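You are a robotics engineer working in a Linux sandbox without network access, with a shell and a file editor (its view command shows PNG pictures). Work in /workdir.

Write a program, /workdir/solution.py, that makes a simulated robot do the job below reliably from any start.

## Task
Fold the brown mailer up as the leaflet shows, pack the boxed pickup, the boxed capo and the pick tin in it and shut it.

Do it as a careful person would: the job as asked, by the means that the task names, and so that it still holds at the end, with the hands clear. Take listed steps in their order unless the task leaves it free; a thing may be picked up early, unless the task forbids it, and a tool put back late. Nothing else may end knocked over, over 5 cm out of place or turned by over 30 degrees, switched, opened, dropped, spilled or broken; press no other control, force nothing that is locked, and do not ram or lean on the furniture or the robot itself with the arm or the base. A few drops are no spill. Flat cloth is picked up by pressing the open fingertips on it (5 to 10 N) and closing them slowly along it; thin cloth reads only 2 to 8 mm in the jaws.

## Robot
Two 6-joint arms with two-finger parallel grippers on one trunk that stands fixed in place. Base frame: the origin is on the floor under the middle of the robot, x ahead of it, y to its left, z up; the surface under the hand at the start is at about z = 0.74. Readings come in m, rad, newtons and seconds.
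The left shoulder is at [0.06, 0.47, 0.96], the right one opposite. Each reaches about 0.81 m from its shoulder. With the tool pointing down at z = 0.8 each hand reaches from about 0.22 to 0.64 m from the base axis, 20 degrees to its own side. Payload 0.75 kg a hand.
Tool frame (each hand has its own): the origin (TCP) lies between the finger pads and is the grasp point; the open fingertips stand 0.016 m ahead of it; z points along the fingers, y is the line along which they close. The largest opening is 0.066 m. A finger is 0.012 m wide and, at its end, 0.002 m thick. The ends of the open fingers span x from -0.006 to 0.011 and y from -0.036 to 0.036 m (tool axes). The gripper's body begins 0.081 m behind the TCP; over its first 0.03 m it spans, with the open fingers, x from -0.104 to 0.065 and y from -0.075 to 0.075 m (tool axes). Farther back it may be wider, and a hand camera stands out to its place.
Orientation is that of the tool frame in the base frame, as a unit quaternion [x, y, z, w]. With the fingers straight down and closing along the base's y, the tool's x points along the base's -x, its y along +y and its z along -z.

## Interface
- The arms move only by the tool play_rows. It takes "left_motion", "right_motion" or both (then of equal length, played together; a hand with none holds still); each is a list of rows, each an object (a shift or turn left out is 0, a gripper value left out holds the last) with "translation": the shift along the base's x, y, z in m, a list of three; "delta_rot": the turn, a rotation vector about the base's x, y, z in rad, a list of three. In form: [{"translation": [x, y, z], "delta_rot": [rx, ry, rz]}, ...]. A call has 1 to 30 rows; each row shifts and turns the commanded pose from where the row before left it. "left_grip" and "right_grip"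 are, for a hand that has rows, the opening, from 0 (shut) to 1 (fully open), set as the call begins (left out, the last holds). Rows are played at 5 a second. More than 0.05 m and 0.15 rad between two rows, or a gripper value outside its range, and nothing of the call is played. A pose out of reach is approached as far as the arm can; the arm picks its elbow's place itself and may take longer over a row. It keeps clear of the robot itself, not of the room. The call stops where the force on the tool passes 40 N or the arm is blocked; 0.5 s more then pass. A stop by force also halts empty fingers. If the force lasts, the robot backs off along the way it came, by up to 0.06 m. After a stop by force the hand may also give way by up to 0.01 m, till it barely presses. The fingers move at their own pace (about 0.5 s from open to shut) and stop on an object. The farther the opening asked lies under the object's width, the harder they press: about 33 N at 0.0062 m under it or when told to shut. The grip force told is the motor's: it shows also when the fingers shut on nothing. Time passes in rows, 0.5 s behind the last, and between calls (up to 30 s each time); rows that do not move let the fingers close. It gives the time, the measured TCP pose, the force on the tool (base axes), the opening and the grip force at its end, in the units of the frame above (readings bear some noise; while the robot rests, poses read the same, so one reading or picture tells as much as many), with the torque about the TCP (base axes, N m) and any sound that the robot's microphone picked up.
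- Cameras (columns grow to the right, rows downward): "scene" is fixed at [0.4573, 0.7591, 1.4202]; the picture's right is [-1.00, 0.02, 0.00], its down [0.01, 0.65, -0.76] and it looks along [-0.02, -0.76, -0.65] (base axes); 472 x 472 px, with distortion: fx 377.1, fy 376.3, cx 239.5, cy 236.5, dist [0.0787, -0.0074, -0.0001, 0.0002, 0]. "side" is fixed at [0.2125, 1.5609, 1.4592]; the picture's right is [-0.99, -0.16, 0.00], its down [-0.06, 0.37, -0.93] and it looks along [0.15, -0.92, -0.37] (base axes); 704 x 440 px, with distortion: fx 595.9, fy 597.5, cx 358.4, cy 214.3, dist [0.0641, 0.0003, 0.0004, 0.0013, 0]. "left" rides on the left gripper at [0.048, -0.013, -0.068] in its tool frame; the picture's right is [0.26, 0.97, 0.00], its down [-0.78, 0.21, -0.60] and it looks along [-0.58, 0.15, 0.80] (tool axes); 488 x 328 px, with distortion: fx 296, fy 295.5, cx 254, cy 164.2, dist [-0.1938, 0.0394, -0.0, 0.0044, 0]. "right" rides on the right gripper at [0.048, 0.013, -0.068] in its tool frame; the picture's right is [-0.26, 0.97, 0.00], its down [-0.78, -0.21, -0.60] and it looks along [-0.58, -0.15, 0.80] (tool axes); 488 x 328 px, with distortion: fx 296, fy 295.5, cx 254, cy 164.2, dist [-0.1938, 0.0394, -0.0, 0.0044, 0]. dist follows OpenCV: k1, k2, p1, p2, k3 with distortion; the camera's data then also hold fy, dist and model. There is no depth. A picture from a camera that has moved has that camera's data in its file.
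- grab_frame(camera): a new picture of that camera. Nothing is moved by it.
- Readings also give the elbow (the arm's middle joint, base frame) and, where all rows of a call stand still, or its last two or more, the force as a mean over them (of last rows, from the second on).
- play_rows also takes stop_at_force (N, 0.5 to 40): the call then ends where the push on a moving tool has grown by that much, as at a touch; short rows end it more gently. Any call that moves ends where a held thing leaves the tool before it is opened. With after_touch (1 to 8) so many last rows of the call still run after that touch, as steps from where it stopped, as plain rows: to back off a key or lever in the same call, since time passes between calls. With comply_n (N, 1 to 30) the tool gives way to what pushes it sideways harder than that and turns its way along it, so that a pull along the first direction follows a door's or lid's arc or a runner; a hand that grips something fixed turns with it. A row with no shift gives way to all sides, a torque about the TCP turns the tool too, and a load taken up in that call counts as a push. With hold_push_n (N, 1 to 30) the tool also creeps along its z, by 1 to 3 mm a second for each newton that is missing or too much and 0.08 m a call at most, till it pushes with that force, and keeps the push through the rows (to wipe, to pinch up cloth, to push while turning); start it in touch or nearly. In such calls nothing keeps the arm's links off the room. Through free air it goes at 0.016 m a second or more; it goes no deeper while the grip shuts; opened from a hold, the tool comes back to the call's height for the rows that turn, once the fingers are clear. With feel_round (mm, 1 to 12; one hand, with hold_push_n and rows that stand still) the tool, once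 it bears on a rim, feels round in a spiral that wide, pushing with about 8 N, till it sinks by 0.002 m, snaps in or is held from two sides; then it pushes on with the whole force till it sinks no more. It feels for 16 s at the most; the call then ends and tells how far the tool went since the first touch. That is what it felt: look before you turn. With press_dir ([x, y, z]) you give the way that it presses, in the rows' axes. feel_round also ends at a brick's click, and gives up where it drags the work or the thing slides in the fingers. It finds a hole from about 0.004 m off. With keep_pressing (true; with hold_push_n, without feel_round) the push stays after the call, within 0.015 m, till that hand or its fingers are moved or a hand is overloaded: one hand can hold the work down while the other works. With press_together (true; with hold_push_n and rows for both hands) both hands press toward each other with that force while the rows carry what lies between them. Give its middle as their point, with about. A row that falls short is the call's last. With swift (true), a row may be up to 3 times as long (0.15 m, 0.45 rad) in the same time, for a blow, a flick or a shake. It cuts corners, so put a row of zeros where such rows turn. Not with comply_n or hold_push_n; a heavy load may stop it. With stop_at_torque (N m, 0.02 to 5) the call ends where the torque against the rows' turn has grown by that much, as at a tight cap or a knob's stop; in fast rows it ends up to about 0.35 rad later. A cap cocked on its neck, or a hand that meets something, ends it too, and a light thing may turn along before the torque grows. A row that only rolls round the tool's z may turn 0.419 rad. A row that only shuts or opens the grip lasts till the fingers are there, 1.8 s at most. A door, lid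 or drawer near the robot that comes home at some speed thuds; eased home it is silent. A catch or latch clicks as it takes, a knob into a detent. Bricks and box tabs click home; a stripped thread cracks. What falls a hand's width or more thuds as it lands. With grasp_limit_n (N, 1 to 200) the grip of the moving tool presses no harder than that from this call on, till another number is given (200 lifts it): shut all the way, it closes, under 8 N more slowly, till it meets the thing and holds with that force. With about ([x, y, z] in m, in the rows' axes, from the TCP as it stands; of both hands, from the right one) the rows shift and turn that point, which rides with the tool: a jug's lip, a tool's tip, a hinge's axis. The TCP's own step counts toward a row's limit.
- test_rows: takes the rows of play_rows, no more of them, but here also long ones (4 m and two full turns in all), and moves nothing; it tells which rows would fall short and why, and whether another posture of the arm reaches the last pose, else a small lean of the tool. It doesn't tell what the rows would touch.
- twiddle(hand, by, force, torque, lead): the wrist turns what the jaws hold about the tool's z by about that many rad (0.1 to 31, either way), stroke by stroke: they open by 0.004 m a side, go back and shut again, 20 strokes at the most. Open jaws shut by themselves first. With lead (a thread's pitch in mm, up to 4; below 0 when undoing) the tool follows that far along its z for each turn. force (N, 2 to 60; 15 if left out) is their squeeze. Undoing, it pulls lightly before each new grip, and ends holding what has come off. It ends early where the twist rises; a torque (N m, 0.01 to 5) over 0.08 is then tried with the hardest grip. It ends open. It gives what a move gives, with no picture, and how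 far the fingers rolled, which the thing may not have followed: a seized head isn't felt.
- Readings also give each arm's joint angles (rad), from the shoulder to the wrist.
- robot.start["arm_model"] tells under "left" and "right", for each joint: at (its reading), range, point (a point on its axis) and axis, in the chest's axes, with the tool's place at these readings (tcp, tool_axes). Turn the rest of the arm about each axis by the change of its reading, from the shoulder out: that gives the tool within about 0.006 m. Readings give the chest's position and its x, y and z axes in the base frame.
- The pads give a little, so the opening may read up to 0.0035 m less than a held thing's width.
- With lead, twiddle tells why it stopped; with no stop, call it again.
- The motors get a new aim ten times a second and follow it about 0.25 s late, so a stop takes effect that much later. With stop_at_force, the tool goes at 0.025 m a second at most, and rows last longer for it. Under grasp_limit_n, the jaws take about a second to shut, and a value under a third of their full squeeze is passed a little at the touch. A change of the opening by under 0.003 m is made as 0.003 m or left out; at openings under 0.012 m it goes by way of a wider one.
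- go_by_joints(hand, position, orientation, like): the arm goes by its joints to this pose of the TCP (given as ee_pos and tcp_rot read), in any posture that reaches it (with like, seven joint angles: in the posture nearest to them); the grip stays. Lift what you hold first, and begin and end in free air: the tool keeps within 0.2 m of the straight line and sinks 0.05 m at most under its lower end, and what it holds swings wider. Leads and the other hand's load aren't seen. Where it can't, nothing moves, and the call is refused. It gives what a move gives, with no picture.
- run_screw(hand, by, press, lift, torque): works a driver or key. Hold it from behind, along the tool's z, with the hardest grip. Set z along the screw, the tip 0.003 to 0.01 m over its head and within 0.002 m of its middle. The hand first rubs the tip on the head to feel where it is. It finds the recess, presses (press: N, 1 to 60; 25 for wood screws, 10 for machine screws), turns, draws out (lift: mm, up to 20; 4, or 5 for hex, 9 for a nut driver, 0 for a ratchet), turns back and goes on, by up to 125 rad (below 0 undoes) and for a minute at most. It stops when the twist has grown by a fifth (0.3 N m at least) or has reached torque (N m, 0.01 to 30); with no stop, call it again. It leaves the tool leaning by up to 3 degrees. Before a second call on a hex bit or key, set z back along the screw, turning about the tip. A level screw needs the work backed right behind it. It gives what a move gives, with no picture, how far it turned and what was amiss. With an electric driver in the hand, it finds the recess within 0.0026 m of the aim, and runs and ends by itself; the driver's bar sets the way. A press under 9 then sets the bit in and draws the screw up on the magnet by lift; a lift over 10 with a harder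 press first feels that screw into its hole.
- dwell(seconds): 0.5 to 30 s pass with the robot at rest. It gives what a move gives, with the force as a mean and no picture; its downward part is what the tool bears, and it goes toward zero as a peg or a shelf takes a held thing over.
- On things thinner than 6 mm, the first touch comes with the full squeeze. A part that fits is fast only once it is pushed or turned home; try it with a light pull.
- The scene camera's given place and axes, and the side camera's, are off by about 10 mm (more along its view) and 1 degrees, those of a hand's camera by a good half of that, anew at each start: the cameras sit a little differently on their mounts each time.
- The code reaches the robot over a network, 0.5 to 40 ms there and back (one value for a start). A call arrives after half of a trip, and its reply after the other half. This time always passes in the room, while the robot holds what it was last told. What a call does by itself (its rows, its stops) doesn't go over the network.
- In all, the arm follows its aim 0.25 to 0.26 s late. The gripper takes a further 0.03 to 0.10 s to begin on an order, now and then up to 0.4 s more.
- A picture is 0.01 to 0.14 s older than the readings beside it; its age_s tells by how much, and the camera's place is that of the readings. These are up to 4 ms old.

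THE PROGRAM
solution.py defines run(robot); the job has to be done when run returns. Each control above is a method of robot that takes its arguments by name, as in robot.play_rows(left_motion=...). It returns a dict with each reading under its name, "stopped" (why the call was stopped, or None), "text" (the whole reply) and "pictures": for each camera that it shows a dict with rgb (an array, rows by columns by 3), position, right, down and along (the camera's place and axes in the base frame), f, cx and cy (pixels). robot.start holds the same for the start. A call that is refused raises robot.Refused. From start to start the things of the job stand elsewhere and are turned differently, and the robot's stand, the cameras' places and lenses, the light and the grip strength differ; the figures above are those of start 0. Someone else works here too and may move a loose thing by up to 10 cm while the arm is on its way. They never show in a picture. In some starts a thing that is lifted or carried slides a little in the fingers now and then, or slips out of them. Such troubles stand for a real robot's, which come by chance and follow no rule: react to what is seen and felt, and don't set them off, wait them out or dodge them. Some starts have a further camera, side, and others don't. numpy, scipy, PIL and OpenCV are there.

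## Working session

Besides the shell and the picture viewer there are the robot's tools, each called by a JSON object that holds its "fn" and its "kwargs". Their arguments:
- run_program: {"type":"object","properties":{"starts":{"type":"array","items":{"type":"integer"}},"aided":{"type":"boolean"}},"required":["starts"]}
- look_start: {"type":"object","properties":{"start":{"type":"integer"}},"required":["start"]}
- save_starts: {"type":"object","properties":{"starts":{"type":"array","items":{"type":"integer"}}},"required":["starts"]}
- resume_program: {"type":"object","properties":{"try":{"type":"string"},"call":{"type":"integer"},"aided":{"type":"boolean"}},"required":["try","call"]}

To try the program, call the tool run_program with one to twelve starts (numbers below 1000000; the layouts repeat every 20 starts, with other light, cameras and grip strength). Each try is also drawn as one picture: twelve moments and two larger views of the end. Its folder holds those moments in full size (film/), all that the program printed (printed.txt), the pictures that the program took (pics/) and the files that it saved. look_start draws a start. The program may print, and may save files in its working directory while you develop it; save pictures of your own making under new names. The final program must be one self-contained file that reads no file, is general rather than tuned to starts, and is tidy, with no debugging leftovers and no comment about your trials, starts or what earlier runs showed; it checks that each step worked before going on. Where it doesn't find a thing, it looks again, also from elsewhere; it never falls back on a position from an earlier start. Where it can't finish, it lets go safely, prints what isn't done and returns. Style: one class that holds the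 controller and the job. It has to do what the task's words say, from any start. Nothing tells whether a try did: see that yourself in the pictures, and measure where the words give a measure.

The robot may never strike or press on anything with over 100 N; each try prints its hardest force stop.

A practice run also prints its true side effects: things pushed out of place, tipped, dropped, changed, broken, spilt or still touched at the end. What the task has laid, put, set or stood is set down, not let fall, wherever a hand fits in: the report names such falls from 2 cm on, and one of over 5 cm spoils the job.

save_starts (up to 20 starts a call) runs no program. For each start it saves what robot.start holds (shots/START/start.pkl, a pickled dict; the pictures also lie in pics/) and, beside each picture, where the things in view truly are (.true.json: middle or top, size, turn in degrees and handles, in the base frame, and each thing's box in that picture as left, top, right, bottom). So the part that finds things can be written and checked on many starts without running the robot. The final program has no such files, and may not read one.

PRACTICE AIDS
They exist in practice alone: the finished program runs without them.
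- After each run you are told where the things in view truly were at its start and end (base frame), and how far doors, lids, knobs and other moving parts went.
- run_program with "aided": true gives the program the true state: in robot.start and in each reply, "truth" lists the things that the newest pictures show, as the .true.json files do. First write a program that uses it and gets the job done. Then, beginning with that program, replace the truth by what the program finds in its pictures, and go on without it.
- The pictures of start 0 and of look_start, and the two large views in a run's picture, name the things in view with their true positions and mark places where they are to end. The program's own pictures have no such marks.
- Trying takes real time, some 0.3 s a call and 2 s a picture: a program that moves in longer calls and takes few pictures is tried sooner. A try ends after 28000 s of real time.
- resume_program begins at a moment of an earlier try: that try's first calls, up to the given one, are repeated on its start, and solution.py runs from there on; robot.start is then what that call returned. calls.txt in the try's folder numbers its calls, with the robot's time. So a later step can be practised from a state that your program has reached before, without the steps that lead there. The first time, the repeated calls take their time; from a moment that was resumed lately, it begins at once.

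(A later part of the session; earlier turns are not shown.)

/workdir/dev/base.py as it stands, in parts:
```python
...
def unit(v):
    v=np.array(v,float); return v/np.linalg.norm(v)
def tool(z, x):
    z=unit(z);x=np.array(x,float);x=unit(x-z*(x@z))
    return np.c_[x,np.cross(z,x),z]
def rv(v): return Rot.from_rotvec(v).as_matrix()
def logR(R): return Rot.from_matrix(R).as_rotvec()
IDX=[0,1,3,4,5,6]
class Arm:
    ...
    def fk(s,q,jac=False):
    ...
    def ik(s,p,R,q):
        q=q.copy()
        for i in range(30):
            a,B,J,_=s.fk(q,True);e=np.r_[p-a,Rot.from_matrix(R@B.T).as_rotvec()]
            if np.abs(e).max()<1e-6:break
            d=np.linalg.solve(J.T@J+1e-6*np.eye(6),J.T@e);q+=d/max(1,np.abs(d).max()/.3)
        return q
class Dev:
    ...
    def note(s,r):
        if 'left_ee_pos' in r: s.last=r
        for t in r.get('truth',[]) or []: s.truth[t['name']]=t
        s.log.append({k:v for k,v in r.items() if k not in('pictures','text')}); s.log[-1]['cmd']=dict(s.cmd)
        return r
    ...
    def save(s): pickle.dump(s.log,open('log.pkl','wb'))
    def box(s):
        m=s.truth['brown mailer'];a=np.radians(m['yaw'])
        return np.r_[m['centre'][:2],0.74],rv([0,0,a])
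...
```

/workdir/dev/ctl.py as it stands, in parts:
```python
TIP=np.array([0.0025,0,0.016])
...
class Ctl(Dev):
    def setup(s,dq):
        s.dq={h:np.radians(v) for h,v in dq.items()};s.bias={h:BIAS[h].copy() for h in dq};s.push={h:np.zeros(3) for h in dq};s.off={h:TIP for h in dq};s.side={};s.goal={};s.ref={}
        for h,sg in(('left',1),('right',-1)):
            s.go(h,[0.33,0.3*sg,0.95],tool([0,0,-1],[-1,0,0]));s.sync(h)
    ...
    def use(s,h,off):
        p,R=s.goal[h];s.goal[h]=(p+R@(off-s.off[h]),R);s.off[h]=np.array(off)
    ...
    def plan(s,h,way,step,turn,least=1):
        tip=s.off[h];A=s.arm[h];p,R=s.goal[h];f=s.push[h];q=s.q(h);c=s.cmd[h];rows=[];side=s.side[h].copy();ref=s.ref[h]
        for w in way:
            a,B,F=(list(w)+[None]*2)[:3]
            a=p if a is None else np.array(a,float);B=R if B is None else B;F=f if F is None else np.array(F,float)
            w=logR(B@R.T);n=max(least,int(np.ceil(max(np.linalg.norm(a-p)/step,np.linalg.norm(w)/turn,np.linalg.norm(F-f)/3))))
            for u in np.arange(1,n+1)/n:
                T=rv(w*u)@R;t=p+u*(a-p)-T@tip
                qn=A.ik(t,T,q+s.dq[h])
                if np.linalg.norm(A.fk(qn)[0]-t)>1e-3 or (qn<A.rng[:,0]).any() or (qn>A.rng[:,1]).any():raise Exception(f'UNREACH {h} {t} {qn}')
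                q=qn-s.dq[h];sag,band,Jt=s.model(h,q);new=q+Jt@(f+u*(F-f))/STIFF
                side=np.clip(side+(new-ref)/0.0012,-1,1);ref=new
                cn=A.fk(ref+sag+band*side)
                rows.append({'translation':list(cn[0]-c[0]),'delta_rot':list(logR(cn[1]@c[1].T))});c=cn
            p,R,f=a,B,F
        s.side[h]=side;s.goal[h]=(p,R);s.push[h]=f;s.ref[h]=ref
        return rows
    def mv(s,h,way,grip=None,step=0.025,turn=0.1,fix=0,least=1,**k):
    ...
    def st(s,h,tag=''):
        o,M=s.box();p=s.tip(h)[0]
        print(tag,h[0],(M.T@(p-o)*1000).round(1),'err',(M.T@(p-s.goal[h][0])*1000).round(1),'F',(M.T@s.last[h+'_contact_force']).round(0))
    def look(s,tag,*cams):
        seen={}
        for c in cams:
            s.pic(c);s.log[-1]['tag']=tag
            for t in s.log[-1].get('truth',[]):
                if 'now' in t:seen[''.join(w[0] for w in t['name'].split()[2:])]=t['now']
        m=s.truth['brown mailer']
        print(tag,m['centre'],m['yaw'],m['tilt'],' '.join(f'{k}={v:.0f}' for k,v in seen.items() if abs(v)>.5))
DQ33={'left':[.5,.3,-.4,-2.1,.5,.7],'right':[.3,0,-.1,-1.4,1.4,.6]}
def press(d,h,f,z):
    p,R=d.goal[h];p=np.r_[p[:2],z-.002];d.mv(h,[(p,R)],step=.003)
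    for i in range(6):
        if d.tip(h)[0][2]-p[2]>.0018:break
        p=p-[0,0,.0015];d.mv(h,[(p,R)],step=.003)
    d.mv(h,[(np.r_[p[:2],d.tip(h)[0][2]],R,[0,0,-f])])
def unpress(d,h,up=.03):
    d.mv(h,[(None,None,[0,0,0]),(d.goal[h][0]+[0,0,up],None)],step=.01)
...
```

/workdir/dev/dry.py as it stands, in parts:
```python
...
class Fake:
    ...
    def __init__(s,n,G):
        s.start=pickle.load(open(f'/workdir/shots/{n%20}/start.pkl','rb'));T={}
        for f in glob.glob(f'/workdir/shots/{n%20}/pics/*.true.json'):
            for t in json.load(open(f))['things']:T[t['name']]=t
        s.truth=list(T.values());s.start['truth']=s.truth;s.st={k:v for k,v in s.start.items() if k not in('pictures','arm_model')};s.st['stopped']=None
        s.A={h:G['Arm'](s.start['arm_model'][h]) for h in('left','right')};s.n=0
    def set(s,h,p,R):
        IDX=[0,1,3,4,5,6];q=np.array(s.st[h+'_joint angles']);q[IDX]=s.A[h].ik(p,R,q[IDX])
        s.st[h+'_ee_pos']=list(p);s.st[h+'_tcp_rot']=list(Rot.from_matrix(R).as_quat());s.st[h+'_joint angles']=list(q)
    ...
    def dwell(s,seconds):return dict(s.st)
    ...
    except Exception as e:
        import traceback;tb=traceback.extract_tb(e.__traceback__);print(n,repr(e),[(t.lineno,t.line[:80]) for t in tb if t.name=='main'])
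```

```bash
cd /workdir && python3 -c "
import numpy as np;print((np.load('tmp/half.npy')*1000).round(1).tolist())"; cat dev/flatfit.py
```

```text
[[0.0, 312.3], [70.0, 312.3], [79.0, 309.5], [86.0, 302.0], [88.5, 292.0], [88.5, 250.0], [93.0, 250.0], [93.0, 243.5], [153.0, 222.3], [153.0, 183.5], [143.0, 169.0], [132.0, 155.5], [122.0, 145.5], [112.0, 138.7], [102.0, 134.5], [100.0, 128.3], [133.0, 126.0], [158.5, 113.0], [158.5, 69.0], [160.0, 62.3], [172.4, 62.3], [174.0, 58.3], [244.5, 55.5], [244.5, 44.5], [247.3, 43.5], [247.3, 21.0], [244.5, 20.0], [244.5, -20.0], [247.3, -21.0], [247.3, -43.5], [244.5, -44.5], [244.5, -55.5], [174.0, -58.3], [172.4, -62.3], [160.0, -62.3], [158.5, -69.0], [158.5, -113.0], [133.0, -126.0], [100.0, -128.3], [100.0, -130.7], [13.0, -130.7]]
import sys;sys.path.insert(0,'/workdir/dev')
from vis0 import *
from scipy.ndimage import map_coordinates
HALF=np.array([(0,312),(76,312),(85,308),(88,300),(88,250),(92.8,250),(92.8,244),(152,223),(152,186),(135,162),(115,141),(95,131),(100,128),(135,126),(160,112),(160,68),(155,63),(172,61.6),(176,58),(244,56),(244,-56),(176,-58),(172,-61.6),(155,-63),(160,-68),(160,-112),(135,-126),(100,-128),(100,-131),(10,-131)])/1000
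try: HALF=np.load('/workdir/tmp/half.npy')
except: pass
CRE=[((-.1,.0616),(.1,.0616)),((-.1,-.0616),(.1,-.0616)),((-.09,.1305),(.09,.1305)),((-.085,.2502),(.085,.2502))]
for g in(1,-1):CRE+=[((g*.1032,-.012),(g*.1032,.012)),((g*.1,.068),(g*.1,.125)),((g*.1,-.068),(g*.1,-.125)),((g*.0928,.14),(g*.0928,.24))]
def samples():
    P=[];N=[];K=[]
    for g in(1,-1):
        H=HALF*[g,1]
        for a,b in zip(H[:-1],H[1:]):
            L=np.linalg.norm(b-a)
            if L<0.012:continue
            t=(b-a)/L;n=np.array([-t[1],t[0]])*g
            for u in np.arange(0.003,L-0.002,0.004):P.append(a+t*u);N.append(n);K.append(0)
    for a,b in CRE:
        a=np.array(a);b=np.array(b);L=np.linalg.norm(b-a);t=(b-a)/L
        for u in np.arange(0.003,L-0.002,0.004):P.append(a+t*u);N.append([-t[1],t[0]]);K.append(1)
    P=np.array(P);return np.c_[P,np.full(len(P),.003)],np.c_[N,np.zeros(len(P))],np.array(K)
def fit(p,o,M,verbose=False):
    rgb=cv2.GaussianBlur(p['rgb'].astype(np.float32),(0,0),0.7);S=rgb.sum(2)+10
    warm=(rgb[...,0]-rgb[...,2])/S;lum=np.log(S)
    dark=cv2.dilate(cv2.morphologyEx((S<200).astype(np.uint8),cv2.MORPH_OPEN,np.ones((5,5))),np.ones((7,7))).astype(np.float32)
    dark[:2]=dark[-2:]=1;dark[:,:2]=dark[:,-2:]=1
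    c0,R0=campose(p);c0=M.T@(c0-o);R0=M.T@R0
    P,N,K=samples()
    def pose(x):return c0+x[:3],rv(x[3:])@R0
    # coarse: shift search
    G=np.stack(np.meshgrid(np.arange(-.27,.27,.006),np.arange(-.15,.33,.006)),-1).reshape(-1,2)
    poly=(np.vstack([HALF,HALF[::-1]*[-1,1]])).astype(np.float32)
    ins=np.array([cv2.pointPolygonTest(poly,(float(a),float(b)),False) for a,b in G]);G=np.c_[G,G[:,0]*0]
    lab=np.clip((warm-0.07)/0.04,-1,1)*(1-dark)
    def sc(x):
        uv=proj(p,G,pose(x));return (map_coordinates(lab,[uv[:,1],uv[:,0]],order=1,cval=0)*ins).sum()
    x=np.zeros(6);best=sc(x)
    for st in(.03,.015,.008,.004):
        for it in range(6):
            imp=False
            for j in(3,4,5):
                for s_ in(st,-st):
                    y=x.copy();y[j]+=s_;v=sc(y)
                    if v>best:best=v;x=y;imp=True
            if not imp:break
    for rng in(.012,.008,.005,.004,.003,.003):
        ps=pose(x);Pz=P.copy();Pz[(K==0)&(((ps[0]-P)*N).sum(1)>0),2]=0.0007
        t=np.arange(-rng-.004,rng+.0041,.0004)
        uv=proj(p,Pz[:,None]+t[None,:,None]*N[:,None],ps);g=lambda im,cv=0:map_coordinates(im,[uv[...,1],uv[...,0]],order=1,cval=cv)
        ok=g(dark,1).max(1)<.1;W=g(warm);Lm=g(lum)
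        e=(W[:,7:-13]-W[:,13:-7]);c=(Lm[:,:-20]+Lm[:,20:])/2-(Lm[:,7:-13]+Lm[:,10:-10]+Lm[:,13:-7])/3
        r=np.where(K[:,None]==0,e/0.04,c/0.02);i=r.argmax(1);ok&=(r.max(1)>1)&(i>0)&(i<r.shape[1]-1)
        Q=Pz+t[10+i][:,None]*N;u=proj(p,Q,ps)[ok];n=proj(p,Q+N*.001,ps)[ok]-u;T=proj(p,Q+np.cross(N,[0,0,1])*.001,ps)[ok]-u
        n=np.c_[T[:,1],-T[:,0]];n/=np.linalg.norm(n,axis=1)[:,None]
        f=lambda x:((proj(p,Pz[ok],pose(x))-u)*n).sum(1)
        for it in range(4):
            r=f(x);J=np.stack([(f(x+np.eye(6)[j]*1e-5)-r)/1e-5 for j in range(6)],1);w=1/(1+(r/(rng*300))**2)
            pr=np.diag(1/np.array([.01]*3+[.06]*3)**2);H=J.T@(J*w[:,None])+pr
            x=x-np.linalg.solve(H,J.T@(w*r)+pr@x)
    c,R=pose(x)
    return (M@c+o,M@R),ok.sum(),np.median(np.abs(r)) if len(r) else 9,np.sqrt(np.diag(np.linalg.inv(H))),dark
if __name__=='__main__':
    acc=0;wt=0;out=[]
    for run in ['004_start13','004_start33']:
        L=pickle.load(open(f'runs/{run}/log.pkl','rb'));m=L[0]['truth'][0]
        o=np.r_[m['centre'][:2],.74];M=rv([0,0,np.radians(m['yaw'])]);last=None
        for l in L:
            if 'left_ee_pos' in l:last=l
            if 'pic' not in l:continue
            h,p=l['pic'];ps,n,res,sd,dark=fit(p,o,M)
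            out.append((run,h,last,p,ps,n,res,sd))
            if n>100 and res<.7 and sd[:3].max()<.0015:
                im=rect(p,o,M,.00025,ps).astype(float);q=dict(p);q['rgb']=1-dark;w=rect(q,o,M,.00025,ps).clip(0,1)
                X,Y=np.meshgrid(np.arange(-.27,.27,.00025),np.arange(.33,-.15,-.00025));c=M.T@(ps[0]-o)
                w=(w>.99)*(c[2]**2/((X-c[0])**2+(Y-c[1])**2+c[2]**2))**6
                acc=acc+im*w[...,None];wt=wt+w
    pickle.dump(out,open('tmp/fits.pkl','wb'))
    acc=acc+np.roll(acc[:,::-1],1,1);wt=wt+np.roll(wt[:,::-1],1,1)
    im=(acc/(wt[...,None]+1e-12))[...,::-1].astype(np.uint8);cv2.imwrite('tmp/mosaic.png',im)
    print([(o_[5],round(o_[6],2)) for o_ in out[::4]])
```

```bash
cd /workdir && cat > dev/ops.py <<'EOF'
import sys
UP=np.array([0,0,1.]);rad=np.radians
SH={'left':np.array([.06,.47,.96]),'right':np.array([.06,-.47,.96])}
def cs(a):return np.cos(rad(a)),np.sin(rad(a))
class Ops(Ctl):
    def W(s,*p):return s.o+s.M@(np.array(p[0] if len(p)==1 else p,float)/1000)
    def L(s,p):return s.M.T@(p-s.o)*1000
    def see(s,tag,*cams):
        s.look(tag,*cams);s.o,s.M=s.box()
    def solve(s,h,p,R):
        A=s.arm[h];t=p-R@s.off[h];v=t-.2*R[:,2]-SH[h]
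        q=np.array([np.arctan2(v[1],v[0]),.4,1.,0,1.4,0]);B=A.fk(q)[1];q[5]=np.arctan2(B[:,1]@R[:,0],B[:,0]@R[:,0])*np.sign(A.ax[5]@A.R0[:,2])
        q=A.ik(t,R,q);q[5]=(q[5]+np.pi)%(2*np.pi)-np.pi
        return q if np.linalg.norm(A.fk(q)[0]-t)<5e-4 and (q>A.rng[:,0]+.05).all() and (q<A.rng[:,1]-.05).all() else None
    def face(s,h,p,z,y,roll=0):
        z=s.M@unit(z);y=s.M@np.array(y,float);best=None
        for g in(1,-1):
            R=tool(z,np.cross(g*y,z));q=s.solve(h,p,R)
            if q is not None and(best is None or abs(q[5]-roll)<best[0]):best=abs(q[5]-roll),R
        if best is None:raise Exception(f'NOFACE {h} {p} {z}')
        return best[1]
    def travel(s,h,p,R,top=.12,grip=None,fix=0):
        a,B=s.goal[h];z=max(.74+top,p[2]);a=np.r_[a[:2],max(a[2],z)];b=np.r_[p[:2],z]
        qa=s.solve(h,a,B);qb=s.solve(h,b,R)
        if qa is None or qb is None:raise Exception(f'NOTRAVEL {h} {a} {b} {qa} {qb}')
        way=[(a,B,[0,0,0])];n=int(np.abs(qb-qa).max()/.1)+1
        for u in np.arange(1,n+1)/n:
            T=s.arm[h].fk(qa+u*(qb-qa))[1];way.append((a+u*(b-a),T))
        s.mv(h,way,step=.04,turn=.125);s.mv(h,[(p,R)],grip=grip,step=.03,fix=fix)
    def park(s,h):
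        s.use(h,TIP);s.travel(h,np.array([.33,.33*np.sign(SH[h][1]),.93]),tool([0,0,-1],[-1,0,0]),top=.19)
    def lean(s,h,p,least=0):
        u=unit((p-SH[h])*[1,1,0]);r=np.linalg.norm((p-SH[h])[:2]);a=max(least,np.degrees(np.arcsin(np.clip((r-.56)/.2,0,.8))))
        return tool(u*np.sin(rad(a))-UP*np.cos(rad(a)),-u)
    def hold(s,h,x,y,f=8,R=None):
        s.use(h,TIP);R=s.lean(h,s.W(x,y,0),20) if R is None else R
        s.travel(h,s.W(x,y,12),R,grip=0,fix=1);press(s,h,f,.743)
    def lift(s,h,hinge,u,L,top,wait=0,w=0,r=46):
        u=np.array([*u,0.]);hinge=np.array([*hinge,0.]);push=lambda f,z=0:s.M@(-f*u-z*UP)
        R=s.face(h,s.W(hinge+u*(L+w)),-.22*u-UP,u)
        s.use(h,TIP+[0,-0.034*np.sign(R[2,1]),0])
        s.travel(h,s.W(hinge+u*(L+w+10)+UP*10),R,grip=1,fix=2)
        press(s,h,2,.74);z=s.goal[h][0][2]*1000-741
        def P(a,r,t=0):
            c,n=cs(a);C,N=cs(a/2);return s.W(hinge+u*(r*c+t*n+w*C)+UP*(z+1.5+r*n-t*c+w*N))
        s.mv(h,[(P(0,L+.5,.5),None,push(4,1))],step=.002);s.st(h,'in')
        s.mv(h,[(P(a,L+.5,1),None,push(5)) for a in(3,10,20,30)],step=.004)
        s.mv(h,[(P(25,L+8),None,push(0)),(P(0,L+10)+UP*.002,)],step=.006)
        d=R[:,2]*.008
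        s.mv(h,[(P(a,L+.5,1)+d,None,push(3 if a<45 else 0)) for a in(8,16,25,33,40,48,55,63,70)],step=.005);s.look('70',h)
        s.mv(h,[(P(a,r,2),) for a in np.linspace(78,top,10)],step=.008);s.look('top',h)
        if wait:s.note(s.r.dwell(seconds=wait))
        s.mv(h,[(P(a,r,2),) for a in np.linspace(top,75,6)]+[(P(75,r+10,4)+UP*.03,)],step=.012);s.look('free',h)
    def pinch(s,h,p,normal,z=(0,0,-1),roll=0,top=.12,grip=0):
        s.use(h,TIP);R=s.face(h,s.W(p),z,normal,roll);s.travel(h,s.W(p),R,top,grip=.6,fix=1);s.mv(h,[s.goal[h]],grip=grip,least=3)
    def release(s,h,grip=.5,up=.06):
        s.mv(h,[(None,None,[0,0,0])],grip=grip,least=2);p,R=s.goal[h];s.mv(h,[(p-R[:,2]*up,R)])
    def carry(s,h,x,y,yaw):
        p,R=s.goal[h];p=s.L(p);R=s.M.T@R;a=np.arctan2(s.M[1,0],s.M[0,0]);o=s.o.copy();way=[]
        for u in np.linspace(.1,1,10):
            s.o=o+u*(np.array([x,y,.74])-o);s.M=rv([0,0,a+u*(rad(yaw)-a)]);way.append((s.W(p),s.M@R))
        s.mv(h,way,step=.012,turn=.05)
    def swing(s,h,sx,top=148,wait=10):
        def P(a):c,n=cs(a);return np.array([sx*(100+44*c),-61.6+44*n,43])
        s.pinch(h,P(0),(0,1,0),roll=sx*1.3);R=s.goal[h][1];s.look('pinch',h)
        s.mv(h,[(s.W(P(a)),rv([0,0,sx*rad(a)])@R) for a in np.linspace(0,top,21)],turn=.13);s.look('top',h)
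        s.note(s.r.dwell(seconds=wait))
        s.mv(h,[(s.W(P(a)),rv([0,0,sx*rad(a)])@R) for a in np.linspace(top,92,9)],turn=.13)
        s.release(h,.3);s.look('free',h)
    def check(s,name):
        s.note(s.r.dwell(seconds=.5));n=len(s.log)-1+s.n0
        pickle.dump({k:v for k,v in s.__dict__.items() if k not in('r','log')}|{'n0':n},open(f'ck_{name}.pkl','wb'));print('CHECK',name,n)
def run(robot):
    d=Ops.__new__(Ops);todo=STAGES
    if RESUME:
        sys.modules['__main__'].Arm=Arm;d.__dict__.update(pickle.load(open(f'/workdir/runs/{RESUME[0]}/ck_{RESUME[1]}.pkl','rb')));d.r=robot;d.log=[{}]
        d.arm={h:Arm(m) for h,m in d.models.items()}
        todo=STAGES[[f.__name__ for f in STAGES].index(RESUME[1])+1:]
    else:
        d.__init__(robot);d.n0=0;d.models=robot.start['arm_model'];d.setup(DQ33);d.o,d.M=d.box()
    try:
        for f in todo:
            f(d);A=d.arm;d.arm=None;d.check(f.__name__);d.arm=A
    finally:d.save()
EOF
sed -i '/^def run(robot):/,$d' dev/ctl.py
cat > mk.sh <<'EOF'
cat dev/base.py dev/ctl.py dev/ops.py dev/$1.py > solution.py
EOF
cat > dev/f1.py <<'EOF'
def hooks(d):
    d.hold('right',140,0);d.see('held','scene')
    d.lift('left',(-172.4,0),(-1,0),65.4,176,w=6.7);unpress(d,'right')
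    d.pinch('left',(-178,0,50),(1,0,0));d.carry('left',.36,.10,-65);d.release('left');d.see('moved','scene')
    d.travel('right',d.W(240,0,100),d.goal['right'][1])
    d.hold('left',0,0);d.see('held','scene')
    d.lift('right',(172.4,0),(1,0),65.4,176,w=6.7);unpress(d,'left');d.park('right')
    d.pinch('left',(-178,0,50),(1,0,0));d.carry('left',.355,.02,-65);d.release('left');d.see('moved','scene')
def front(d):
    d.hold('right',70,100);d.see('held','scene')
    d.lift('left',(70,-61.6),(0,-1),69.1,152,10,r=50);unpress(d,'right')
    d.park('left');d.see('front','scene','side')
def backears(d):
    d.hold('right',100,96);d.see('held','scene')
    d.lift('left',(-100,96),(-1,0),58.5,152,10,r=44);unpress(d,'right');d.park('right')
    d.hold('left',-20,96);d.see('held','scene')
    d.lift('right',(100,96),(1,0),58.5,152,10,r=44);unpress(d,'left');d.park('right');d.see('ears','scene','side')
def frontears(d):
    d.swing('left',-1);d.park('left');d.see('lfe','scene');d.swing('right',1);d.park('right');d.see('rfe','scene','side')
STAGES=[hooks,front,backears,frontears];RESUME=None
EOF
sh mk.sh f1; python3 - <<'EOF'
s=open('dev/dry.py').read()
s=s.replace("if t.name=='main'","if t.name not in('<module>','run','mv','plan')")
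s=s.replace("    def set(s,h,p,R):","    def set(s,h,p,R):\n        s.D=None")
s=s.replace("    try:\n        with","    if 'Ops' in G:\n        c=G['Ops'].carry\n        def carry(d,h,x,y,yaw,c=c):\n            c(d,h,x,y,yaw);m=[t for t in F.truth if t['name']=='brown mailer'][0];m['centre']=[x,y,.741];m['yaw']=yaw\n        G['Ops'].carry=carry\n    try:\n        with")
open('dev/dry.py','w').write(s)
EOF
python3 dev/dry.py 33
```

```text
33 Exception('NOFACE left [ 0.2661 -0.0987  0.74  ] [ 0.1947  0.0908 -0.9766]') [(252, "d.lift('left',(70,-61.6),(0,-1),69.1,152,10,r=50);unpress(d,'right')"), (197, 'R=s.face(h,s.W(hinge+u*(L+w)),-.22*u-UP,u)'), (177, "if best is None:raise Exception(f'NOFACE {h} {p} {z}')")]
```

```bash
cd /workdir && sed -i "s/.355,.02,-65/.355,.07,-65/" dev/f1.py && sh mk.sh f1 && python3 dev/dry.py 33
```

```text
33 AssertionError({'translation': [np.float64(-0.0028896081589878664), np.float64(-0.0036595201505101316), np.float64(-0.05556183690753724)], 'delta_rot': [np.float64(-0.03331713626382772), np.float64(0.028718310354906153), np.float64(-0.0017804289958121132)]}) [(255, "d.hold('right',100,96);d.see('held','scene')"), (194, 's.travel(h,s.W(x,y,12),R,grip=0,fix=1);press(s,h,f,.743)'), (186, 's.mv(h,way,step=.04,turn=.125);s.mv(h,[(p,R)],grip=grip,step=.03,fix=fix)'), (58, 'r=s.note(s.r.play_rows(**a,**k))'), (19, "assert np.linalg.norm(r['translation'])<=.05 and np.linalg.norm(r['delta_rot'])<")]
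```

```bash
cd /workdir && python3 - <<'EOF'
s=open('dev/ctl.py').read()
s=s.replace("rows.append({'translation':list(cn[0]-c[0]),'delta_rot':list(logR(cn[1]@c[1].T))});c=cn",
"dp=cn[0]-c[0];dw=logR(cn[1]@c[1].T);m=int(max(np.linalg.norm(dp)/.049,np.linalg.norm(dw)/.148))+1\n                rows+=[{'translation':list(dp/m),'delta_rot':list(dw/m)}]*m;c=cn")
open('dev/ctl.py','w').write(s)
EOF
sh mk.sh f1 && python3 dev/dry.py 33
```

```text
33 Exception('NOFACE right [ 0.509  -0.0331  0.74  ] [-0.0908  0.1947 -0.9766]') [(259, "d.lift('right',(100,96),(1,0),58.5,152,10,r=44);unpress(d,'left');d.park('right'"), (198, 'R=s.face(h,s.W(hinge+u*(L+w)),-.22*u-UP,u)'), (178, "if best is None:raise Exception(f'NOFACE {h} {p} {z}')")]
```

```bash
cd /workdir && python3 - <<'EOF'
s=open('dev/f1.py').read()
s=s.replace("def backears(d):\n","def backears(d):\n    d.pinch('left',(-178,0,50),(1,0,0));d.carry('left',.31,.09,-100);d.release('left');d.see('moved','scene')\n")
open('dev/f1.py','w').write(s)
EOF
sh mk.sh f1 && python3 dev/dry.py 33
```

```text
33 Exception('UNREACH left [0.2916 0.1659 0.799 ] [ 0.92    0.4018  1.9638  0.      0.7752 -3.1509]') [(262, "d.swing('left',-1);d.park('left');d.see('lfe','scene');d.swing('right',1);d.park"), (224, 's.mv(h,[(s.W(P(a)),rv([0,0,sx*rad(a)])@R) for a in np.linspace(0,top,21)],turn=.')]
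```

```bash
cd /workdir && sed -i "s/roll=sx\*1.3/roll=-sx*1.3/" dev/ops.py && sh mk.sh f1 && python3 dev/dry.py 33
```

```text
33 ok 168
```

{"fn": "run_program", "kwargs": {"starts": [33], "aided": true}}

```text
start 33: the program crashed; ended at 127 s after 82 calls; force stops 2, the hardest at 40 N; side effects: order box back is still touched; picture: runs/020_start33/film.png
truly, at the start (base frame, m): brown mailer middle [0.318, 0.037, 0.741], turned -68.0 degrees; boxed pickup middle [0.357, -0.29, 0.76], turned -87.0 degrees; brown mailer inside top [0.321, 0.038, 0.743], turned -68.0 degrees; boxed capo middle [0.511, -0.283, 0.758], turned -87.0 degrees; pick tin middle [0.434, -0.286, 0.757], turned -87.0 degrees; brown mailer back wall middle [0.407, 0.073, 0.741], turned to -0.0 degrees (shut 90.0, open 0.0); brown mailer front wall middle [0.229, 0.001, 0.741], turned to 0.0 degrees (shut 90.0, open 0.0); brown mailer right outer wall middle [0.369, -0.091, 0.741], turned to 0.0 degrees (shut 90.0, open 0.0); brown mailer right back ear middle [0.453, -0.046, 0.741], turned to 0.0 degrees (shut 90.0, open 0.0); brown mailer left back ear middle [0.358, 0.19, 0.741], turned to 0.0 degrees (shut 90.0, open 0.0); brown mailer left outer wall middle [0.266, 0.165, 0.741], turned to 0.0 degrees (shut 90.0, open 0.0); brown mailer lid middle [0.495, 0.108, 0.741], turned to -0.0 degrees (shut 90.0, open 0.0); brown mailer right wall top middle [0.383, -0.126, 0.741], turned to 0.0 degrees (shut 90.0, open 0.0); brown mailer right front ear middle [0.277, -0.117, 0.741], turned to -0.0 degrees (shut 90.0, open 0.0); red goods board middle [0.432, -0.287, 0.744], turned -87.0 degrees; brown mailer left front ear middle [0.182, 0.12, 0.741],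 turned to -0.0 degrees (shut 90.0, open 0.0)
truly, at the end (base frame, m): brown mailer middle [0.32, 0.028, 0.742], turned -68.0 degrees; boxed pickup middle [0.357, -0.29, 0.76], turned -87.0 degrees; brown mailer inside top [0.323, 0.029, 0.743], turned -68.0 degrees; boxed capo middle [0.511, -0.283, 0.758], turned -87.0 degrees; pick tin middle [0.434, -0.286, 0.757], turned -87.0 degrees; brown mailer right back ear middle [0.455, -0.055, 0.742], turned to 0.1 degrees (shut 90.0, open 0.0); brown mailer back wall middle [0.409, 0.064, 0.741], turned to -0.0 degrees (shut 90.0, open 0.0); brown mailer right lid wing middle [0.541, -0.01, 0.742], turned to 0.0 degrees (shut 90.0, open 0.0); brown mailer lid middle [0.496, 0.099, 0.741], turned to 0.0 degrees (shut 90.0, open 0.0); brown mailer right outer wall middle [0.371, -0.1, 0.742], turned to 0.3 degrees (shut 90.0, open 0.0); brown mailer right wall top middle [0.386, -0.135, 0.742], turned to -0.3 degrees (shut 90.0, open 0.0); brown mailer right inner wall middle [0.399, -0.17, 0.742], turned to -0.2 degrees (shut 90.0, open 0.0); brown mailer tuck flap middle [0.58, 0.133, 0.742], turned to 0.0 degrees (shut 90.0, open 0.0); brown mailer left back ear middle [0.36, 0.182, 0.742], turned to 0.0 degrees (shut 90.0, open 0.0); brown mailer right front ear middle [0.28, -0.126, 0.742], turned to 0.0 degrees (shut 90.0, open 0.0); brown mailer left lid wing middle [0.453, 0.209, 0.742], turned to 0.0 degrees (shut 90.0, open 0.0)
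truly, parts that move: brown mailer back wall turns from 90 (shut) to 0 (open) degrees: -0 at the start, -0 to -0 on the way, -0 at the end; brown mailer front wall turns from 90 (shut) to 0 (open) degrees: 0 at the start, 0 to 0 on the way, 0 at the end; brown mailer right outer wall turns from 90 (shut) to 0 (open) degrees: 0 at the start, 0 to 0.7 on the way, 0.3 at the end; brown mailer right back ear turns from 90 (shut) to 0 (open) degrees: 0 at the start, 0 to 0.1 on the way, 0.1 at the end; brown mailer left back ear turns from 90 (shut) to 0 (open) degrees: 0 at the start, 0 to 0 on the way, 0 at the end; brown mailer left outer wall turns from 90 (shut) to 0 (open) degrees: 0 at the start, 0 to 0.2 on the way, 0 at the end; brown mailer lid turns from 90 (shut) to 0 (open) degrees: -0 at the start, -0 to -0 on the way, 0 at the end; brown mailer right wall top turns from 90 (shut) to 0 (open) degrees: 0 at the start, -0.5 to 13.8 on the way, -0.3 at the end
held [0.318, 0.037, 0.741] -68.0 0 
in l [-245.9    2.3    1.4] err [-0.4  1.   0.4] F [-18.  -3.  20.]
70 [0.318, 0.034, 0.741] -68.0 0 lwt=1 liw=1
top [0.318, 0.034, 0.741] -68.0 0 lwt=1 liw=1
free [0.318, 0.034, 0.741] -68.0 0 lwt=1 liw=1
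moved [0.318, 0.034, 0.742] -68.0 0 liw=1 lwt=1
held [0.319, 0.033, 0.741] -68.0 0 
in r [247.   -0.3   1.3] err [ 0.7 -0.8  0. ] F [  9. -10.  10.]
70 [0.317, 0.037, 0.741] -68.0 0 row=1 lwt=1
top [0.317, 0.037, 0.741] -68.0 0 row=1 lwt=1
STOP right stopped in row 7 (right hand): the force on the tool passed its limit at 40 N (the reading
free [0.316, 0.036, 0.742] -68.0 0 lwt=1
STOP right stopped in row 7 (right hand): the force on the tool passed its limit at 40 N (the reading
moved [0.316, 0.036, 0.742] -68.0 0 lwt=1 liw=1
CHECK hooks 67
held [0.315, 0.033, 0.741] -68.0 0 lwt=1 liw=1
in l [  54.8 -112.7  286. ] err [ -8.7  21.3 137.1] F [ 6. -1.  1.]
Traceback (most recent call last):
  File "solution.py", line 241, in run
    f(d);A=d.arm;d.arm=None;d.check(f.__name__);d.arm=A
    ~^^^
  File "solution.py", line 253, in front
    d.lift('left',(70,-61.6),(0,-1),69.1,152,10,r=50);unpress(d,'right')
    ~~~~~~^^^^^^^^^^^^^^^^^^^^^^^^^^^^^^^^^^^^^^^^^^^
  File "solution.py", line 208, in lift
    s.mv(h,[(P(a,L+.5,1)+d,None,push(3 if a<45 else 0)) for a in(8,16,25,33,40,48,55,63,70)],step=.005);s.look('70',h)
    ~~~~^^^^^^^^^^^^^^^^^^^^^^^^^^^^^^^^^^^^^^^^^^^^^^^^^^^^^^^^^^^^^^^^^^^^^^^^^^^^^^^^^^^^^^^^^^^^^^^
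  File "solution.py", line 119, in mv
    r=s.play(h,s.plan(h,way,step,turn,least),grip,**k)
               ~~~~~~^^^^^^^^^^^^^^^^^^^^^^^
  File "solution.py", line 109, in plan
    if np.linalg.norm(A.fk(qn)[0]-t)>1e-3 or (qn<A.rng[:,0]).any() or (qn>A.rng[:,1]).any():raise Exception(f'UNREACH {h} {t} {qn}')
                                                                                            ^^^^^^^^^^^^^^^^^^^^^^^^^^^^^^^^^^^^^^^^
Exception: UNREACH left [ 0.2765 -0.0608  0.961 ] [ 1.2584  1.0717  0.1447 -0.2304  1.9329 -0.0101]
```

```bash
cd /workdir && cat > dev/trace.py <<'EOF'
import sys,glob,pickle
sys.argv+=[None]*3
exec(open('/workdir/dev/base.py').read())
np.set_printoptions(precision=1,suppress=True,linewidth=200)
DQ={'left':[.5,.3,-.4,-2.1,.5,.7],'right':[.3,0,-.1,-1.4,1.4,.6]}
run=sorted(glob.glob(f'/workdir/runs/{sys.argv[1]}*'))[0];L=pickle.load(open(run+'/log.pkl','rb'));h=sys.argv[2]
A=Arm(pickle.load(open('/workdir/shots/13/start.pkl','rb'))['arm_model'][h]) if 'arm_model' not in L[0] else Arm(L[0]['arm_model'][h])
a,b=map(int,sys.argv[3].split(':'));M=None
for i,l in enumerate(L):
    for t in l.get('truth',[]) or []:
        if t['name']=='brown mailer':o=np.r_[t['centre'][:2],.74];M=rv([0,0,np.radians(t['yaw'])])
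    if not a<=i<b:continue
    if 'pic' in l:print(i,'pic',l.get('tag'),' '.join(f"{''.join(w[0] for w in t['name'].split()[2:])}={t['now']:.0f}" for t in l.get('truth',[]) if abs(t.get('now',0))>.6));continue
    if h+'_ee_pos' not in l:continue
    p=np.array(l[h+'_ee_pos']);R=Rot.from_quat(l[h+'_tcp_rot']).as_matrix();q=A.ik(p,R,np.array(l[h+'_joint angles'])[IDX]);P,Q=A.fk(q+np.radians(DQ[h]))
    w=l[h+'_gripper_width'];tip=P+Q@[.0025,-(w/2+.001*(w>.02))*np.sign(Q[2,1]),.016]
    F=np.array(l[h+'_contact_force']);tw=np.array(l[h+'_wrist_torque'])+np.cross(R[:,2]*.2,F)
    qc=A.ik(*l['cmd'][h],q)
    print(i,M.T@(tip-o)*1000,'F',M.T@F,'lat',M.T@np.cross(tw,R[:,2])/.216,'e',((qc-q)*1000).round().astype(int),'w',round(w*1000))
EOF
echo fail; python3 dev/trace.py 020 left 12:22; echo fail right;python3 dev/trace.py 020 right 45:56; echo e6;python3 dev/trace.py 010 left 18:30; echo ok;python3 dev/trace.py 016 left 10:22
```

```text
fail
12 [-254.     0.6    9.6] F [-0.9 -1.2 -7.9] lat [-1.6 -0.6 -0.4] e [  4 -19 -10  -1  -2   9] w 66
13 [-252.4    1.2    1. ] F [-10.2  -1.   24.6] lat [-9.4 -2.8 -2.2] e [  4  10  -7  -5 -13  12] w 66
14 [-252.7    1.     1.3] F [ 5.2  2.3 -5.4] lat [4.1 2.4 1. ] e [ -1 -16   3  19   5 -25] w 66
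15 [-245.9    2.3    1.4] F [-18.   -3.   19.5] lat [-15.6  -3.2  -3.7] e [ 13   0 -23 -23 -18  41] w 66
16 [-238.9    1.3   33.8] F [-9.2 -0.7 -7.7] lat [-9.8 -0.3 -2.4] e [ 14 -25 -26  -9 -10  16] w 66
17 [-259.     1.9    2.5] F [-0.2  1.7  3.2] lat [-0.2  0.8 -0. ] e [  0  -4   1  20   0 -30] w 66
18 [-202.9    1.8   58.1] F [-8.9 -1.8  1.5] lat [-6.4 -1.3 -1.5] e [  6  -6 -12  -3   2   8] w 66
19 pic 70 lwt=1 liw=1
20 [-130.1    0.2   12.9] F [-8.1 -1.1  3.7] lat [-7.6 -1.2 -1.7] e [  3  -5 -11  -1  -9  -2] w 66
21 pic top lwt=1 liw=1
fail right
45 [256.3   0.4   1.3] F [  4.  -12.6  16.8] lat [  2.3 -13.5  -0.9] e [  1   8 -13   3 -12  -9] w 66
46 [256.3   0.4   1.6] F [-2.9  4.3 -2.8] lat [-1.9  5.2  0.6] e [  1 -23   1  -7   1   4] w 66
47 [247.   -0.3   1.3] F [  9.4 -10.5   9.7] lat [  8.2 -10.6  -2.3] e [ 38   0 -15  21  -4  -2] w 66
48 [239.1   1.2  35.5] F [ 7.2 -0.9 -5.6] lat [ 8.8  0.2 -2.3] e [ 44 -30 -17  21   2   0] w 66
49 [257.5  -1.1   1.9] F [0.  2.7 4.3] lat [-0.6  1.5  0.2] e [-3 -3 -3  1 -4 -5] w 66
50 [203.9  -0.6  56.3] F [-0.   0.4 -7.6] lat [ 1.1  1.6 -0.2] e [  0 -32 -17   3   7  -2] w 66
51 pic 70 row=1 lwt=1
52 [146.7   9.3  13.6] F [ 9.2 -7.1  5. ] lat [ 4.3 -7.8 -1.3] e [ 38   0 -16   6  -2  13] w 66
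53 pic top row=1 lwt=1
54 [150.8 -12.3  14.9] F [  7.3 -10.    2. ] lat [ 5.2 -8.9 -0.8] e [-112 -220   48   -6   88  -73] w 66
55 pic free lwt=1
e6
18 [-251.1   -0.4    9.1] F [-0.8 -0.8 -8.6] lat [-2.1  0.3 -0.4] e [  6 -25 -13  -1   9   7] w 66
19 [-250.3   -0.2    0.4] F [-6.3 -5.2 13.8] lat [-5.3 -5.8 -1.2] e [  2   4 -10  12  -9 -11] w 66
20 [-250.3   -0.1    0.5] F [ 4.2  4.  -5.6] lat [2.7 4.4 0.6] e [  1 -20   0   4   5  -7] w 66
21 pic down 
22 [-246.9    0.3    0.9] F [-10.8  -4.5   8.1] lat [-9.9 -5.2 -2.2] e [ 21  -3 -19   5  -8   5] w 66
23 pic in 
24 [-246.6    0.7    0.9] F [-7.4 -5.2  0.8] lat [-6.1 -3.7 -1.4] e [ 12  -8 -14  -4   1   1] w 66
25 [-246.4    0.5    8.8] F [-3.8  1.  -7.7] lat [-4.8  1.7 -1. ] e [ 15 -26 -17   2   4   1] w 66
26 pic 8 liw=1 lwt=1 low=2
27 [-244.7    0.5   21.2] F [-6.5 -0.5 -8.9] lat [-7.4  0.3 -1.6] e [ 17 -26 -19  15   6 -10] w 66
28 pic 20 liw=5 lwt=5 low=3
29 [-235.2    0.4   40.5] F [-7.4 -1.7 -7. ] lat [-8.1 -0.9 -1.7] e [ 21 -27 -18  10  -2  -3] w 66
ok
10 [-171.2   90.2    1.1] F [ 2.9  1.8 -3.8] lat [2.3 2.1 0.5] e [  3 -22   2  -4  -4   8] w 66
11 [-157.9   91.     1.2] F [-12.   -3.9   6.5] lat [-10.6  -4.9  -2.6] e [ 11  -6 -17  10 -14  -5] w 66
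12 [-151.1   91.7   29.4] F [-7.3 -0.9 -4.8] lat [-7.5 -0.6 -1.9] e [ 16 -31 -25   4   0  -2] w 66
13 pic 30 lbe=29
14 [-168.1   90.3    2.3] F [3.5 1.1 3.5] lat [2.8 0.3 0.7] e [ -3  -4  -1 -15   0  15] w 66
15 pic free lbe=9
16 [-156.1   90.6    3.2] F [-12.8  -3.7   3.3] lat [-10.   -2.6  -2.4] e [  5  -6 -18  10  -2  -6] w 66
17 pic in lbe=8
18 [-153.2   90.8   15.4] F [-6.  -1.7 -7.2] lat [-6.3 -1.  -1.5] e [  9 -35 -20  -3   2   4] w 66
19 pic 25 lbe=21
20 [-143.2   91.8   30.3] F [-4.3 -0.7 -7. ] lat [-4.4 -0.3 -1.1] e [  8 -33 -16   5   2  -6] w 66
21 pic 40 lbe=40
```

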